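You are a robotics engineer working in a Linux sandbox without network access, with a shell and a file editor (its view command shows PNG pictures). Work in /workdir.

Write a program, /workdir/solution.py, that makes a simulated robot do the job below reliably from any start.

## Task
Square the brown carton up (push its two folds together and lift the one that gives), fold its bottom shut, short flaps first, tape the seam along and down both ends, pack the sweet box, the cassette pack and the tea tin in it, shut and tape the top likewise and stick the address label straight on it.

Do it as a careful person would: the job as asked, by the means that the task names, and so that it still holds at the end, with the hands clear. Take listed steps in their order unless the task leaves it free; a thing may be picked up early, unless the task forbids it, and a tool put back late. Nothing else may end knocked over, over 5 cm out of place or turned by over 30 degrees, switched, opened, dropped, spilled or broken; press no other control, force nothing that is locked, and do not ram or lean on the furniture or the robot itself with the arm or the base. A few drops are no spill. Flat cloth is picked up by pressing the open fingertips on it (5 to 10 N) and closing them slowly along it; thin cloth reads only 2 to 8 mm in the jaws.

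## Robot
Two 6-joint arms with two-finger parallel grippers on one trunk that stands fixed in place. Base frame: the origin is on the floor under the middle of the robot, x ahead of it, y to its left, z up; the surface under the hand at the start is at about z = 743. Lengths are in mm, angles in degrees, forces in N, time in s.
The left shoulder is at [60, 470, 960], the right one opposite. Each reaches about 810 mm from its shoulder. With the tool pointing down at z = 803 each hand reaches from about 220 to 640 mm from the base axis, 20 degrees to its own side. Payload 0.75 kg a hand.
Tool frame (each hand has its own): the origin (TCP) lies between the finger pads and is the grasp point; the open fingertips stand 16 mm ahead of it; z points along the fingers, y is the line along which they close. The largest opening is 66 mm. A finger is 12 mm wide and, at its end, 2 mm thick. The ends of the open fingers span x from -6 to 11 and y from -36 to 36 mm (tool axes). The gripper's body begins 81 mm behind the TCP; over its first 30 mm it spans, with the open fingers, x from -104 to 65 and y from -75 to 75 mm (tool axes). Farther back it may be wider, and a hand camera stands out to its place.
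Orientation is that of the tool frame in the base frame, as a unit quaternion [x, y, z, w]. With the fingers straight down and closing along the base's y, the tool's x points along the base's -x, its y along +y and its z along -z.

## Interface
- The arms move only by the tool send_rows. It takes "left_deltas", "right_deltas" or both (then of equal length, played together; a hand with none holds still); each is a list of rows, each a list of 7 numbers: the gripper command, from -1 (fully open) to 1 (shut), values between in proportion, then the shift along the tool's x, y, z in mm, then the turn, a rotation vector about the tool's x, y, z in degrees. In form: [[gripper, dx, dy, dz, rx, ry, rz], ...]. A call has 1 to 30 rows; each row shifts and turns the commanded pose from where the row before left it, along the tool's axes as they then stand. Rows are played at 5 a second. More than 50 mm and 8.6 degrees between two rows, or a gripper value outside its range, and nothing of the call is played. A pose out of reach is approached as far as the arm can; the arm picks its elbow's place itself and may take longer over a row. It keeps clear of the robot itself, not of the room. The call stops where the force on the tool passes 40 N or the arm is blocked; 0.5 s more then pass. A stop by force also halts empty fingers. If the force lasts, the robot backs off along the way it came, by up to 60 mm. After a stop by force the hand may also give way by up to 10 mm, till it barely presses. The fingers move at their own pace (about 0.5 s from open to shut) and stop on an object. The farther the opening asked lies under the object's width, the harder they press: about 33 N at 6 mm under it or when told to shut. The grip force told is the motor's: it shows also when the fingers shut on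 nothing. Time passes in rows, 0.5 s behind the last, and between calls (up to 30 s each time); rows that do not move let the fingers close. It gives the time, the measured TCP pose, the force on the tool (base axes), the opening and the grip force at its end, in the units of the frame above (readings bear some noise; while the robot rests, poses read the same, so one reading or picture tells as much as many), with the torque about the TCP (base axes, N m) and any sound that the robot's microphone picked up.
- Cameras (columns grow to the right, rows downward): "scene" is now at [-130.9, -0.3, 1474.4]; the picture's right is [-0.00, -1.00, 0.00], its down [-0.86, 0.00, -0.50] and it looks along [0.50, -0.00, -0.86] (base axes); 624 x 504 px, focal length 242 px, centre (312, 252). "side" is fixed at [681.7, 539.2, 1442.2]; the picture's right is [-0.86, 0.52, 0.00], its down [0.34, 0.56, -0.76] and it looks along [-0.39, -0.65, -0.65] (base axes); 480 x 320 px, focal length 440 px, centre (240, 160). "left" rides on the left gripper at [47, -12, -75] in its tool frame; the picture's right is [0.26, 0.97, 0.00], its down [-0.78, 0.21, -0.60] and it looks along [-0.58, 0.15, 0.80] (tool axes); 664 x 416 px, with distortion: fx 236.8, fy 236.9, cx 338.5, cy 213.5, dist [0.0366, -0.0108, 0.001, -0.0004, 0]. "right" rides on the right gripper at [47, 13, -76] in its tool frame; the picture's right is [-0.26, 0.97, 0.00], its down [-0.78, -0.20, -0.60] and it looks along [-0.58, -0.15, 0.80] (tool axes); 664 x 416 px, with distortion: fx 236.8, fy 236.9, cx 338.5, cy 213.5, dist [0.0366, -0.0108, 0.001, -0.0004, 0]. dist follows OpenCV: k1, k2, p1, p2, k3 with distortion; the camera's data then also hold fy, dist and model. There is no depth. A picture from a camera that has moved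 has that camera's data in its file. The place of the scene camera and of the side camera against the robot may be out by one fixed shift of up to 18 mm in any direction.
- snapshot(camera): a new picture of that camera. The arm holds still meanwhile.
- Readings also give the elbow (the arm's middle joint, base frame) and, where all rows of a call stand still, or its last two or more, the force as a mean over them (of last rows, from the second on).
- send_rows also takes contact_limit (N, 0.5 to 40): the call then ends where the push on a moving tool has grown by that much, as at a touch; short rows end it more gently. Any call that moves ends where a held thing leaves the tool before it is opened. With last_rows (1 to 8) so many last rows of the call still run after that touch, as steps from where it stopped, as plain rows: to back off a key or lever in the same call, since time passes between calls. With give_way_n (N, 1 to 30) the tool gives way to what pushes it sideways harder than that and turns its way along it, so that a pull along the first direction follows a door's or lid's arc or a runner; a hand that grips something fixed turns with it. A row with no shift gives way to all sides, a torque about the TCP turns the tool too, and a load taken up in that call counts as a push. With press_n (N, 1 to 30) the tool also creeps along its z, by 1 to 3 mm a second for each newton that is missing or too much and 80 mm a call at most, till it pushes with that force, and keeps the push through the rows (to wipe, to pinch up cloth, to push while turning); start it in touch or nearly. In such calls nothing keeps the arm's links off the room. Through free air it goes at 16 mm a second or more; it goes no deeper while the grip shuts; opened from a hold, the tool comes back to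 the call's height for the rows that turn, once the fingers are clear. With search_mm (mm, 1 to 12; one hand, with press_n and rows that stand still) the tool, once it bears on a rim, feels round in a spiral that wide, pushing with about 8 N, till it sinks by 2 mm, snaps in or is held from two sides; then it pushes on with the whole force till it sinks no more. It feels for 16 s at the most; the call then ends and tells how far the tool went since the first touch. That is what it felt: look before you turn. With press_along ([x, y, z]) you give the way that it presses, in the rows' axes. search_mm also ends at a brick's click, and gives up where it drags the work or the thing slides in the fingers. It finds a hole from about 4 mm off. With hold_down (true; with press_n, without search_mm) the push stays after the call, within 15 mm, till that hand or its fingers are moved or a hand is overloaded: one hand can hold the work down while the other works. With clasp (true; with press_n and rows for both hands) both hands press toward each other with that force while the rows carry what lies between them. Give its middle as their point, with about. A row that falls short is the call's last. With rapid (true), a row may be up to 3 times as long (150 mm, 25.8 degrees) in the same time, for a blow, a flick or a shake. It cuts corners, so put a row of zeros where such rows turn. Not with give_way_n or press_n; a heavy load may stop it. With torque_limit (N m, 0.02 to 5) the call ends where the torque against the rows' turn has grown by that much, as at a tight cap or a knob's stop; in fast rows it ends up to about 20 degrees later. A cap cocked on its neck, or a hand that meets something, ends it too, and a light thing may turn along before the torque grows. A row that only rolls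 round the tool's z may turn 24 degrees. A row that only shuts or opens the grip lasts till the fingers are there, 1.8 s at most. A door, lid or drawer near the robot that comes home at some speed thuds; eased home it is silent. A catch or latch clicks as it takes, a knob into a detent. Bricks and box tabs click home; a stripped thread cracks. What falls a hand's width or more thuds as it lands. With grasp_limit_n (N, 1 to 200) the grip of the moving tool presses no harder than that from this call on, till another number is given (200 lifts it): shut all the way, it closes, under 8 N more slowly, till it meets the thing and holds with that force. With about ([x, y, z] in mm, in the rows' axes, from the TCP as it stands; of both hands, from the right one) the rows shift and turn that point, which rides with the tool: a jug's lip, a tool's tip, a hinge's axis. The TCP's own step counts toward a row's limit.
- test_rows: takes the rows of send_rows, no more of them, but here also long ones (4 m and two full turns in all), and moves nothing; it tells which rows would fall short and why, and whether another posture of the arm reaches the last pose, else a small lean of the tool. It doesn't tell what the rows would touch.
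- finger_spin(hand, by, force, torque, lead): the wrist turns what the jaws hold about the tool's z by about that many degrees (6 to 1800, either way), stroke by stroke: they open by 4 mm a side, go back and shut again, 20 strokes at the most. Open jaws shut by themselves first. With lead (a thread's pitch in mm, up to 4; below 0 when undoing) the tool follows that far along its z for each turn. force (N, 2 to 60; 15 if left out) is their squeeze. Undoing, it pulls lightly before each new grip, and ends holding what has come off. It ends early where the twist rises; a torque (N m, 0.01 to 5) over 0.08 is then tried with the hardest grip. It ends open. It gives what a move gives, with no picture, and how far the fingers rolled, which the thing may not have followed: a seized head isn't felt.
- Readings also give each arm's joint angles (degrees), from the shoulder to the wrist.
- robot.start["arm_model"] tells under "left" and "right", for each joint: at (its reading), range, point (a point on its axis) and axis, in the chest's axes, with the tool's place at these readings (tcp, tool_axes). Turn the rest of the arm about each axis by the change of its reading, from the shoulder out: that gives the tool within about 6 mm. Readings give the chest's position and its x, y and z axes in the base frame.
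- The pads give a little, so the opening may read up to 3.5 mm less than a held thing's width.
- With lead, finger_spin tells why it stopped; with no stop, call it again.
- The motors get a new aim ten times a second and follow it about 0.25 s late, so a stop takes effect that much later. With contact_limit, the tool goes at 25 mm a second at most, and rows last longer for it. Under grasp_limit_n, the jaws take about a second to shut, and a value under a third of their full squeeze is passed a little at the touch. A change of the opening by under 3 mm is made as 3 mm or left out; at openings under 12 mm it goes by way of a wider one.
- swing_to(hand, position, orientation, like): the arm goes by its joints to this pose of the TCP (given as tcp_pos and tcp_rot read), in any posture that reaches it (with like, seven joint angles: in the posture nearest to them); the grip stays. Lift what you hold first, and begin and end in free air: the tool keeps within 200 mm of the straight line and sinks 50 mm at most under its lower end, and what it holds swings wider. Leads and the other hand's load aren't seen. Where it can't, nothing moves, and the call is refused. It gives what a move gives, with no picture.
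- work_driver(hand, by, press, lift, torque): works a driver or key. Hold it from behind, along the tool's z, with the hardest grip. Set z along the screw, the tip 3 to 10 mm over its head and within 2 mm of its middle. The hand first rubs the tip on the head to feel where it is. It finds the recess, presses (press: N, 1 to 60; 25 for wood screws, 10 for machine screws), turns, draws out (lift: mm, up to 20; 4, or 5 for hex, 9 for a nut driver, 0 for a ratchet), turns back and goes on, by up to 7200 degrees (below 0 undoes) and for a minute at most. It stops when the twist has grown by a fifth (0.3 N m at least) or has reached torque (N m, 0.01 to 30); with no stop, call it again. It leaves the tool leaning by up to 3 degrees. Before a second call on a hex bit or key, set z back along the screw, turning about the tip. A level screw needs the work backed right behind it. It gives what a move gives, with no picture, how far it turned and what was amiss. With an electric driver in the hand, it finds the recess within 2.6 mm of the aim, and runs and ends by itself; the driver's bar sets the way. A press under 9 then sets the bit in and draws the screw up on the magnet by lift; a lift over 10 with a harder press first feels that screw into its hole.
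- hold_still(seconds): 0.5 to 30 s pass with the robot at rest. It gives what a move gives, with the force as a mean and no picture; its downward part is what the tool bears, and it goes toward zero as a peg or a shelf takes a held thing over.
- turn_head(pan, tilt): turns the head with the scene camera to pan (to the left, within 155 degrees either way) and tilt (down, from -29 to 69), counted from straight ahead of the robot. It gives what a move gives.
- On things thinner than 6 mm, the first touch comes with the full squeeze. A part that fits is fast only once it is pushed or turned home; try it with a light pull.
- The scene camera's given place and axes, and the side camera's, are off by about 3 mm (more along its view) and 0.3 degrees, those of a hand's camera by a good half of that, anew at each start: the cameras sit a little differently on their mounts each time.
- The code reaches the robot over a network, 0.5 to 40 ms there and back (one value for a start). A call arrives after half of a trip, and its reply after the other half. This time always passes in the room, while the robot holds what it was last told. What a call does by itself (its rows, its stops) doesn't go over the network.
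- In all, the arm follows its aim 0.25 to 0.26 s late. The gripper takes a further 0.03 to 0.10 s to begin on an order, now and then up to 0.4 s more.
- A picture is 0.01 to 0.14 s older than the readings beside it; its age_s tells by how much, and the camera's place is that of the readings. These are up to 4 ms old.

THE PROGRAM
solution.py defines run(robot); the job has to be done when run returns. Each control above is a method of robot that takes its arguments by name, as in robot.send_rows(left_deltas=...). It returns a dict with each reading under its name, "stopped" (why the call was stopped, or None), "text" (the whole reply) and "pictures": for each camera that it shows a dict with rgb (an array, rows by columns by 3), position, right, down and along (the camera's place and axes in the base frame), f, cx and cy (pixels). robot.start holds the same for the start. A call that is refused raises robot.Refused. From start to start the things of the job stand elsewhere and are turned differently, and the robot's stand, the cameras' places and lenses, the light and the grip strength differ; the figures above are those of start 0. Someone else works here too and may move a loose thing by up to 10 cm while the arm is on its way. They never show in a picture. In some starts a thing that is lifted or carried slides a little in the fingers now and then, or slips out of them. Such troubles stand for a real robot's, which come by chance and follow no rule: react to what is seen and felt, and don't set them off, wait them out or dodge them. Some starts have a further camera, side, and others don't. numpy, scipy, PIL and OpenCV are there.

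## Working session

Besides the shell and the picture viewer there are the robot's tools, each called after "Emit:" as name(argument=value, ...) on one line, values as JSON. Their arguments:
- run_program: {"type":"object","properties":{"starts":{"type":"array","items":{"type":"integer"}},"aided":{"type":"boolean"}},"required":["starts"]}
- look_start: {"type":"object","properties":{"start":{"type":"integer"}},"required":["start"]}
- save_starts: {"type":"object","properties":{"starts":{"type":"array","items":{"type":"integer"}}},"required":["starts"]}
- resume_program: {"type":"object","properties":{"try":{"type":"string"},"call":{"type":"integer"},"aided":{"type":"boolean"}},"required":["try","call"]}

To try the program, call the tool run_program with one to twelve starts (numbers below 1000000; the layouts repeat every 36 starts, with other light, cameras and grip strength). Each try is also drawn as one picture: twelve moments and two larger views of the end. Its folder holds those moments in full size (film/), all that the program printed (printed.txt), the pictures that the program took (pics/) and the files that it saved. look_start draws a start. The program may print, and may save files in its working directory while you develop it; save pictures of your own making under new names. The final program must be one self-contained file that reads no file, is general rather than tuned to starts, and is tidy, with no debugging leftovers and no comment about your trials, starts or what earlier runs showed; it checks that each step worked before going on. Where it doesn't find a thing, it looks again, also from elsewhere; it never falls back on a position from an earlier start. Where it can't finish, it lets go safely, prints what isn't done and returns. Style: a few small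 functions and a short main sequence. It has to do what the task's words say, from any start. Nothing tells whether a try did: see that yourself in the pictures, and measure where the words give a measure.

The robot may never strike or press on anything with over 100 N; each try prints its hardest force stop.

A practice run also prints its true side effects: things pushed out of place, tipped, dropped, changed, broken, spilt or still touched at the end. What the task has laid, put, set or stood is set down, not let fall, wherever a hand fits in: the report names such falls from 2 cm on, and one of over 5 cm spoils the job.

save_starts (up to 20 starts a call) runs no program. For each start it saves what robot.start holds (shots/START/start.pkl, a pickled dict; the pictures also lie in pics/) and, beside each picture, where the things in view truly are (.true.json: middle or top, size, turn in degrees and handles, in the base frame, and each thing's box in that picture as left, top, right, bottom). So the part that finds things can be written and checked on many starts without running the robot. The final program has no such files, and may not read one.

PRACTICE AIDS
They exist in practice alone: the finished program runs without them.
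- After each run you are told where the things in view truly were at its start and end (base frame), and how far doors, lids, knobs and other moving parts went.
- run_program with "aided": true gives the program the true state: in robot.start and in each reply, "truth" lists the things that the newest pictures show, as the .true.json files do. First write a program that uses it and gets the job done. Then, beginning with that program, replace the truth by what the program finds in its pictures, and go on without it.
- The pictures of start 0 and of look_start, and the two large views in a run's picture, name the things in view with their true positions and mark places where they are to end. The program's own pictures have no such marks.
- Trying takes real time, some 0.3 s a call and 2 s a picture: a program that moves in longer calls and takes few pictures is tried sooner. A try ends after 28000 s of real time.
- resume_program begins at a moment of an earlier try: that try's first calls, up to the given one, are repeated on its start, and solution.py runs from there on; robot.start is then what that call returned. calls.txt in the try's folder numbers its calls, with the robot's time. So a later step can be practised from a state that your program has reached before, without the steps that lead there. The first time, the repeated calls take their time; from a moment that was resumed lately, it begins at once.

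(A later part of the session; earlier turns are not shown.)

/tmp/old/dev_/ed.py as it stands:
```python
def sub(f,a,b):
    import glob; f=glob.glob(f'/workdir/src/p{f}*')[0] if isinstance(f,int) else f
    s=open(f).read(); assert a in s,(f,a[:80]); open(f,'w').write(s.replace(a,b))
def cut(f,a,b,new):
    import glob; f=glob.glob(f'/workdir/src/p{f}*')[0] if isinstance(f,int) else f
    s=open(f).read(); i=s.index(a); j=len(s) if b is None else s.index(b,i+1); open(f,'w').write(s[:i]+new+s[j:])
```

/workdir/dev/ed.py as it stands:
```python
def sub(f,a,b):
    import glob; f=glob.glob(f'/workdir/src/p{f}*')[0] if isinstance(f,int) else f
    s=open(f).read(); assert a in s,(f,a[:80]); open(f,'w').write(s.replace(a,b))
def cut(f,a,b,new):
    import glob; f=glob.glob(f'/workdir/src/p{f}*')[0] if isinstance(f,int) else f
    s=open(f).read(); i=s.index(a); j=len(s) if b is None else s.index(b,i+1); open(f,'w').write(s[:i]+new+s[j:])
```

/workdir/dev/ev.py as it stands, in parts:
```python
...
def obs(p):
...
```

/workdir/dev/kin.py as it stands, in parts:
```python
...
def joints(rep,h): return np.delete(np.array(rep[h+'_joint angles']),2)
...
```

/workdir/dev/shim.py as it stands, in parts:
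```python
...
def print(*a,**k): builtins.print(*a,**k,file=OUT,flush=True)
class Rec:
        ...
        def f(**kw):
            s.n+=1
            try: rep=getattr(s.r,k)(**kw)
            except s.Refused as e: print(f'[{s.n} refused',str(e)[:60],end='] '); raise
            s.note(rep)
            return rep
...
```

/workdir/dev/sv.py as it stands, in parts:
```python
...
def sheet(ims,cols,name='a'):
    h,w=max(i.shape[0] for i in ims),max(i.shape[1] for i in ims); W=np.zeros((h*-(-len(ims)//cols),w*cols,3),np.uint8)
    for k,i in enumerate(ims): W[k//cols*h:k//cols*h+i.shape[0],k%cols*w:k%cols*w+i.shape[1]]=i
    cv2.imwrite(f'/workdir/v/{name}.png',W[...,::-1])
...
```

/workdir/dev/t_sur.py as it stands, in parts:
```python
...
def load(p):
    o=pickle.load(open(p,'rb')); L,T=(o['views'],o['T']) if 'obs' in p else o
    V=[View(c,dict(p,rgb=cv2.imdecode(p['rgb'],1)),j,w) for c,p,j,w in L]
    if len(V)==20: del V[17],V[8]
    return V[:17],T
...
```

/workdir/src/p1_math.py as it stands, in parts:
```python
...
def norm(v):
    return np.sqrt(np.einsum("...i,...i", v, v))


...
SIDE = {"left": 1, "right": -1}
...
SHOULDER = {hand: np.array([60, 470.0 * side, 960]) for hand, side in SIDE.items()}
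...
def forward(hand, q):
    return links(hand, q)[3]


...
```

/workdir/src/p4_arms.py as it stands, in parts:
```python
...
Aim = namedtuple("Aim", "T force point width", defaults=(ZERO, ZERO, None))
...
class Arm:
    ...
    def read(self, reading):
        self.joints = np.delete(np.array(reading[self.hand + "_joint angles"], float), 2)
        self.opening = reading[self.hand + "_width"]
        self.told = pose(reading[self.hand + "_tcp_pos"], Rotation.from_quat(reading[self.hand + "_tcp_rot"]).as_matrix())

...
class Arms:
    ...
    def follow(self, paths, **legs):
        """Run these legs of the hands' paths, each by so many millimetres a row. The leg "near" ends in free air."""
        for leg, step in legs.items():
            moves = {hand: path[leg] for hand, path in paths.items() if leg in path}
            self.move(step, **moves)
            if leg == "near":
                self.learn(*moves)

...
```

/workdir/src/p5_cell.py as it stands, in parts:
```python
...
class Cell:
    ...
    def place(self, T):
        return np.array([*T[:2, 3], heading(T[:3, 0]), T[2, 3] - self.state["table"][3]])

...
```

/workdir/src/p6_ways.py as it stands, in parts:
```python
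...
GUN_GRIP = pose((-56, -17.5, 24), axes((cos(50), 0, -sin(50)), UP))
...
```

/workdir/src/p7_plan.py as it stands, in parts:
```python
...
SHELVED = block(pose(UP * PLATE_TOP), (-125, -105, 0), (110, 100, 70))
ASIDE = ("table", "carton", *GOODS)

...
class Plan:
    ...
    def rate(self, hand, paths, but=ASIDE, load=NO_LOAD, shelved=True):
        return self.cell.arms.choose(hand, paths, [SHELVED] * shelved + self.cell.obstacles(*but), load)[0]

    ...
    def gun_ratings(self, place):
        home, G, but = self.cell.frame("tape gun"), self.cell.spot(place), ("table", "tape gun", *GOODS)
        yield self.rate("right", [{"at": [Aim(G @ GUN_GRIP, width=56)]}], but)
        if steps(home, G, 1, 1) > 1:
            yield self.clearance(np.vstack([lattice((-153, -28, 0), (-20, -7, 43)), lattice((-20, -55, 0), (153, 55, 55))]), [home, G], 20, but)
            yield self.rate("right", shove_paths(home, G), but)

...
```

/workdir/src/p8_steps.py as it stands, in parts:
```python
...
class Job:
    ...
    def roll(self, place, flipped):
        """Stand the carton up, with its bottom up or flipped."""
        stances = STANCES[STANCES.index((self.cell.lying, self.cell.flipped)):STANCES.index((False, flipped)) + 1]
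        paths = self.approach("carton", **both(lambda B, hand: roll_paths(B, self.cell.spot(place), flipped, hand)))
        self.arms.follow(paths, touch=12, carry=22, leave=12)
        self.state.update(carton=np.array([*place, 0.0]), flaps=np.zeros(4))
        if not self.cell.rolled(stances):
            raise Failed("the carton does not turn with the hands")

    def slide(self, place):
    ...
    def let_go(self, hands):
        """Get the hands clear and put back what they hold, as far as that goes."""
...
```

```bash
cd /workdir && ls runs/129_start2119 | grep -v -E "obs|ck"; sed -n 236,268p runs/129_start2119/calls.txt | cut -c1-200; cat dev/shim.py | cut -c1-260; cat > /tmp/a.py <<'E'
exec(open('/workdir/dev/ev.py').read())
JL=pickle.load(open('/workdir/runs/129_start2119/joints.pkl','rb'))
for h,n,st,w,F,sent,q,meant,way,l in JL:
    if h=='right' and 238<=n<=268 and not l: print(n,w,f(sent),f(q),f(meant),f(forward(h,q)[:3,3]))
E
timeout 100 python3 /tmp/a.py
```

```text
calls.txt
film
film.png
joints.pkl
out.txt
pics
printed.txt
solution.py
236 469.2 s send_rows
237 470.5 s send_rows
238 470.5 s snapshot
239 470.5 s snapshot
240 472.9 s send_rows
241 476.2 s send_rows
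242 478.7 s send_rows
243 479.6 s send_rows
244 481.6 s send_rows
245 481.6 s snapshot
246 482.4 s send_rows
247 484.1 s send_rows
248 485.8 s send_rows
249 486.6 s swing_to
250 486.6 s snapshot
251 486.6 s snapshot
252 489.1 s send_rows
253 490.2 s send_rows
254 491.7 s send_rows
255 491.7 s snapshot
256 491.8 s snapshot
257 498.5 s send_rows
258 501.3 s send_rows
259 507.9 s send_rows
260 510.5 s send_rows
261 510.5 s snapshot
262 510.5 s snapshot
263 512.9 s send_rows
264 516.8 s send_rows
265 519.2 s send_rows
266 519.2 s snapshot
267 519.9 s send_rows
268 521.4 s send_rows
# ---- dev only
import builtins, pickle, time, traceback
np.set_printoptions(precision=1, suppress=True, linewidth=190)
OUT=open('out.txt','w')
def print(*a,**k): builtins.print(*a,**k,file=OUT,flush=True)
class Rec:
    def __init__(s,r): s.r=r; s.start=r.start; s.Refused=r.Refused; s.T={}; s.n=0; s.last=r.start; s.pics=[]; s.note(r.start)
    def note(s,rep):
        for t in rep.get('truth') or []: s.T[t['name'].replace('brown carton ','')]=dict(t,n=s.n)
        for l in rep['text'].split('\n'):
            if 'heard' in l or 'out of reach' in l or 'clear' in l: print(f'[{s.n}',l.replace('heard: ','')[:100],end='] ')
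        if rep['stopped'] and 'held thing left' in rep['stopped']: print(f'[{s.n} left]',end=' ')
        elif rep['stopped']: print('   !!',s.n,rep['stopped'][:85],rep.get('left_wrist_force'),rep.get('right_wrist_force'))
        if 'left_width' in rep: s.last=rep
    def __getattr__(s,k):
        def f(**kw):
            s.n+=1
            try: rep=getattr(s.r,k)(**kw)
            except s.Refused as e: print(f'[{s.n} refused',str(e)[:60],end='] '); raise
            s.note(rep)
            return rep
        return f
240 0 (14 56 65 33 21 134) (14 56 67 33 21 134) (14 56 67 32 21 134) (687 -267 761)
241 0 (14 56 65 33 21 134) (14 56 66 33 21 133) (14 56 67 32 21 134) (690 -267 763)
242 5 (14 41 66 27 30 140) (14 45 67 27 30 140) (14 45 68 27 30 140) (690 -267 870)
243 5 (14 41 66 27 30 140) (14 45 67 27 30 140) (14 45 68 27 30 140) (690 -266 871)
246 5 (14 44 61 31 34 131) (14 45 61 30 34 132) (14 45 61 30 34 131) (703 -255 910)
248 5 (14 48 68 30 26 138) (14 48 67 30 25 138) (14 49 68 29 26 138) (695 -265 843)
252 5 (15 57 63 32 21 134) (14 58 64 32 21 134) (14 58 65 32 21 135) (698 -266 766)
253 0 (15 57 63 32 21 134) (14 58 64 32 21 134) (14 58 65 32 21 135) (700 -266 767)
254 0 (14 46 66 28 28 139) (14 49 66 28 28 139) (14 49 66 28 28 139) (691 -267 831)
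257 0 (-4 -13 109 10 58 36) (-4 -11 108 10 58 36) (-11 -35 126 2 70 -5) (443 -466 1048)
258 0 (-11 -36 126 2 70 -5) (-11 -35 126 3 70 -5) (-11 -35 126 2 70 -5) (301 -509 1051)
259 0 (9 31 77 20 37 109) (9 31 78 20 38 109) (15 50 64 25 28 143) (649 -338 929)
260 0 (15 50 63 25 28 143) (15 50 64 25 28 142) (15 50 64 25 28 143) (696 -263 831)
263 0 (15 58 62 28 22 139) (15 58 62 29 22 139) (15 58 63 28 22 139) (698 -264 761)
264 0 (15 58 62 28 22 139) (15 58 62 28 22 139) (15 58 63 28 22 139) (699 -263 761)
267 5 (14 52 61 26 29 142) (14 53 62 25 29 143) (14 53 63 25 30 142) (697 -264 808)
```

```bash
cd /workdir && python3 - <<'E'
exec(open('dev/ed.py').read())
sub(7,'''        yield self.rate("right", [{"at": [Aim(G @ GUN_GRIP''','''        yield (LIFTING_REACH - norm(place[:2] - SHOULDER["right"][:2])) / 4
        yield self.rate("right", [{"at": [Aim(G @ GUN_GRIP''')
sub(7,'''ASIDE = ("table"''','''LIFTING_REACH = 690                                    # farther from its shoulder, an arm is too weak for the tape gun
ASIDE = ("table"''')
E
export OMP_NUM_THREADS=1; FRESH=1 timeout 560 python3 dev/dry2.py 2011; python3 -c "
import pickle;print(pickle.load(open('/tmp/plan2011.pkl','rb')))"; grep -o "plan.*" runs/129_start2011/out.txt runs/129_start2119/out.txt; cat runs/129_start2062/out.txt | grep -n -A4 "13:roll" | cut -c1-400
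```

```text
2011 ok (-4) drag/l:-0 square/r:-0 32
{'cell': None, 'home': {'tape gun': array([ 746.72890463, -213.52767787,   48.        ,    0.        ]), 'feeder': array([473.78568709, 379.02780477, -52.        ,   0.        ])}, 'square': array([430.,  -5., -69.]), 'rating': np.float64(-4.144217114546194), 'gun': array([ 696.72890463, -263.52767787,   48.        ]), 'feeder': array([473.78568709, 379.02780477, -52.        ,   0.        ]), 'tape': array([ 485., -110.,  -40.])}
runs/129_start2011/out.txt:plan -6 (727 -216 32) (430 -5 -69) (485 -85 -40)
runs/129_start2119/out.txt:plan -6 (724 -215 32) (430 -5 -69) (460 -60 -40)
3:1:shelve@53 2:shelve@68 3:shelve@87 4:shelve@105 5:shove_gun@105 6:nudge_feeder@105 7:drag@105 g(1) g(-1 1) 8:square@130 g(-1 0) [o16 cart moved 28] 9:roll@151 r(-3 0 0) 10:tuck@167 t105 t102 11:tape@182 [229 refused it found no way there; nothing moved] [238 rip, rip, rip] [239 rip, rip] [241 rip, rip, rip, rip] [244 rip] [245 snap] [249 refused it found no way there; nothing moved] 12:slide@26
4-FAILED stopped in row 3 (left hand): the force on the tool passed its limit a roll follow follow
5-   truth misfit (168)
6-r(-4 -1 0)! FAILED the carton does not turn with the hands roll
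7-r(-4 0 -1) 14:bend@356 15:pack@384 16:pack@403 17:pack@421 18:bend@439 19:tape@457 [504 refused it found no way there; nothing moved] [513 rip, rip] [514 rip, rip] [516 rip, rip, rip] [519 rip, snap, rip] [520 rip, snap] 20:shove_gun@540 21:slide@540 22:label@540 [552 refused it found no way there; nothing moved] 23:check_label@564 24:park@573 cpu 89 t 1171.8
```

View /workdir/runs/129_start2119/film.png

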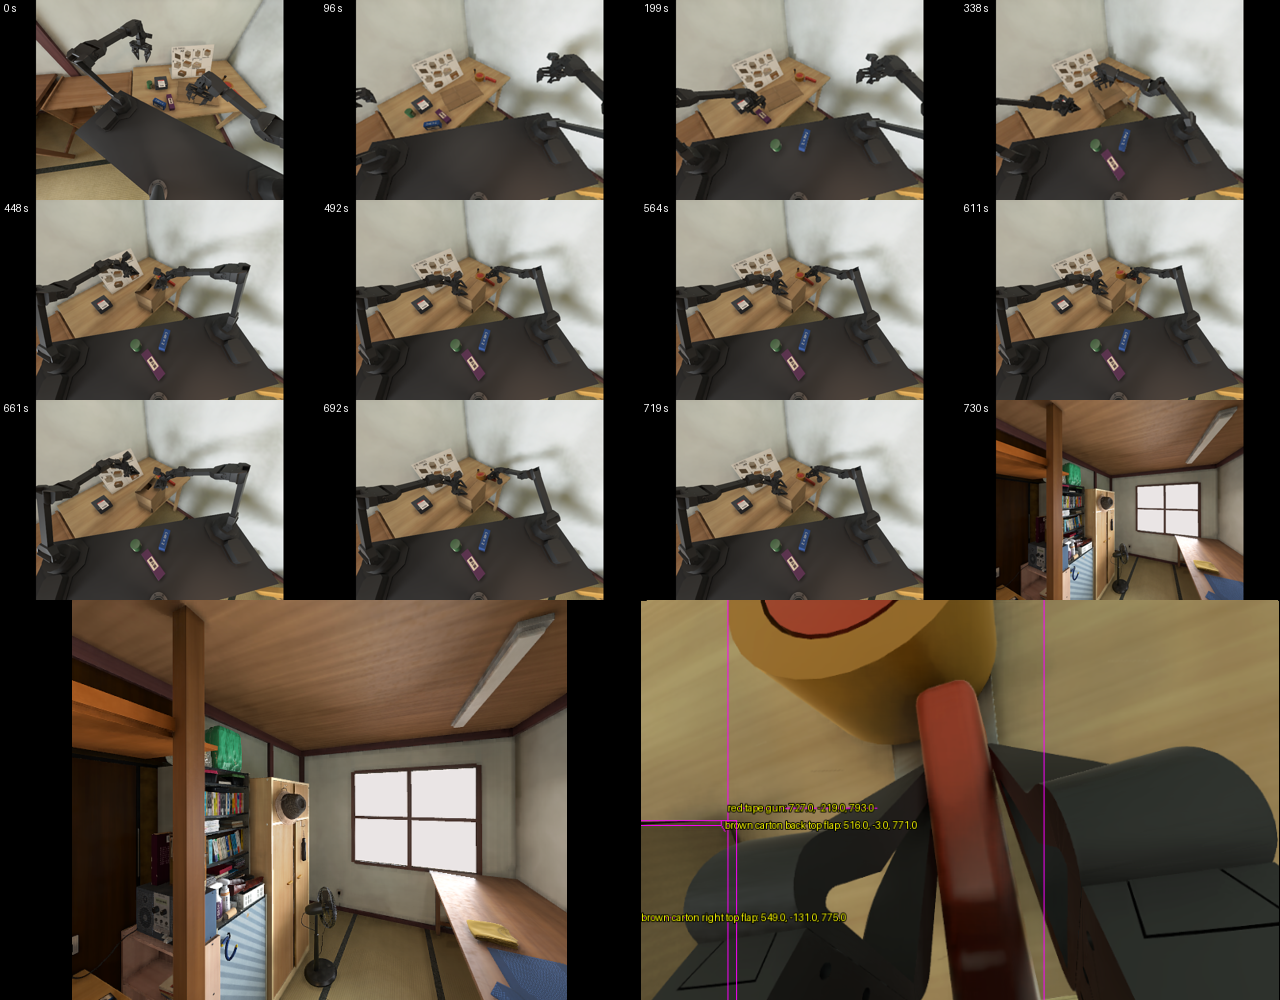

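```bash
cd /workdir && cat > /tmp/a.py <<'E'
exec(open('/workdir/dev/ev.py').read())
JL=pickle.load(open('/workdir/runs/129_start2062/joints.pkl','rb'))
for h,n,st,w,F,sent,q,meant,way,l in JL:
    if 294<=n<=301 and not l: print(h[0],n,round(F),f(sent),f(q),f(forward(h,meant)[:3,3]),f(forward(h,q)[:3,3]))
ims=[]
for p in sorted(glob.glob('/workdir/runs/129_start2062/obs*.pkl')):
    o=pickle.load(open(p,'rb'))
    if o['step']==13:
        o,C,V=obs(p); print(o['id'],o['call'],C.lying,C.flipped,C.taped,f(o['after']['state']['carton']),o['after']['lying'],o['after']['flipped'],o['T'].get('brown carton',{}).get('centre')); ims.append(cv2.resize(V[0].rgb[150:330,200:420],None,fx=1.6,fy=1.6))
sheet(ims,5)
E
timeout 100 python3 /tmp/a.py; sed -n 292,302p runs/129_start2062/calls.txt | tr '\n' ';'; ls runs/129_start2062/pics | head -0
```

```text
l 294 17 (44 40 112 -55 -64 -144) (42 40 113 -56 -64 -144) (333 23 842) (332 22 845)
r 294 17 (8 36 130 -88 -78 -148) (6 36 130 -88 -78 -148) (348 -241 838) (347 -242 836)
l 295 17 (49 27 122 -43 -67 -57) (47 30 122 -44 -67 -57) (332 26 816) (305 21 919)
r 295 17 (9 21 141 -81 -85 -56) (7 23 141 -81 -85 -57) (346 -237 812) (323 -240 914)
l 296 17 (43 37 113 -57 -63 38) (42 37 115 -57 -63 38) (332 26 816) (334 26 865)
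r 296 17 (9 32 131 -87 -78 34) (8 32 132 -88 -78 34) (346 -237 812) (343 -235 855)
l 297 17 (43 44 111 -55 -66 33) (42 45 112 -56 -66 33) (332 26 816) (332 26 820)
r 297 17 (9 41 128 -86 -78 28) (8 41 129 -86 -79 27) (346 -237 812) (342 -235 813)
l 300 0 (42 45 112 -55 -66 33) (42 45 112 -55 -66 33) (333 26 820) (334 25 821)
r 301 0 (7 42 129 -86 -79 27) (7 42 129 -86 -79 27) (344 -237 811) (343 -237 811)
129_2062/35 293 False False True (335 -107 -88 0) False False [257.0, -110.0, 866.0]
129_2062/36 319 False False True (330 -104 -89 0) False False [404.0, -102.0, 792.0]
129_2062/37 327 False False True (326 -106 -90 0) False False [245.0, -106.0, 866.0]
129_2062/38 348 False False True (324 -105 -90 0) False False [245.0, -106.0, 866.0]
129_2062/39 356 False False True (326 -105 -91 0) False True [400.0, -106.0, 792.0]
292 586.0 s send_rows;293 592.6 s send_rows;294 599.1 s send_rows;295 600.2 s send_rows;296 601.3 s send_rows;297 601.3 s snapshot;298 602.5 s send_rows;299 603.2 s send_rows;300 605.1 s send_rows;301 607.5 s send_rows;302 611.1 s send_rows;
```

View /workdir/v/a.png

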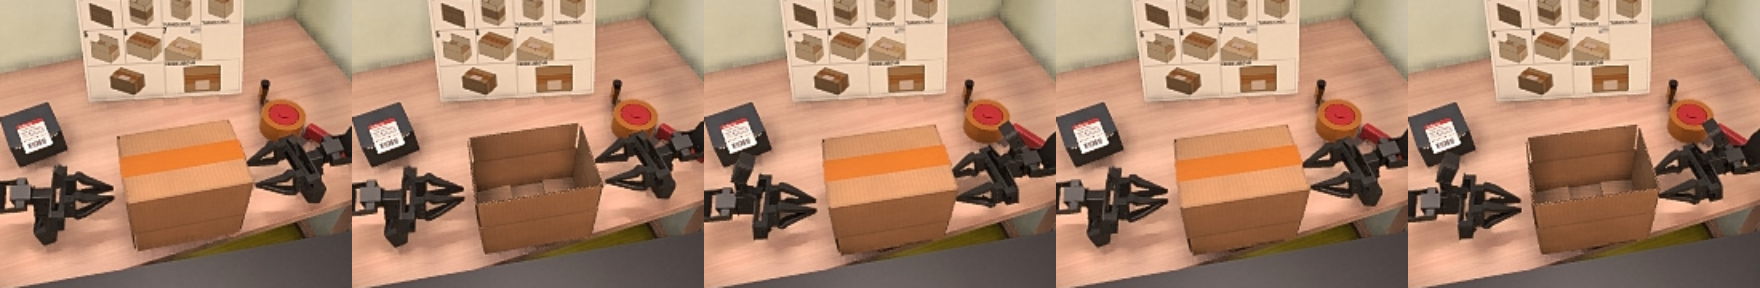

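```bash
cd /workdir && grep -c LIFTING_REACH src/p7_plan.py && python3 - <<'E'
exec(open('dev/ed.py').read())
sub(8,'''        self.arms.follow(paths, touch=12, carry=22, leave=12)
        self.state.update(carton''','''        try:
            self.arms.follow(paths, touch=12, carry=22, leave=12)
        except Failed:
            self.let_go(SIDE)
        self.state.update(carton''')
sub(8,'''"""Stand the carton up, with its bottom up or flipped."""''','''"""Stand the carton up, with its bottom up or flipped. Also after a stop, the pictures tell how far it has come."""''')
E
cp -r src bak/src130; ./mk TRUTH=0 MAXF=8 DOG=3000
```

```text
2
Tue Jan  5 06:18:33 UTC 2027
```

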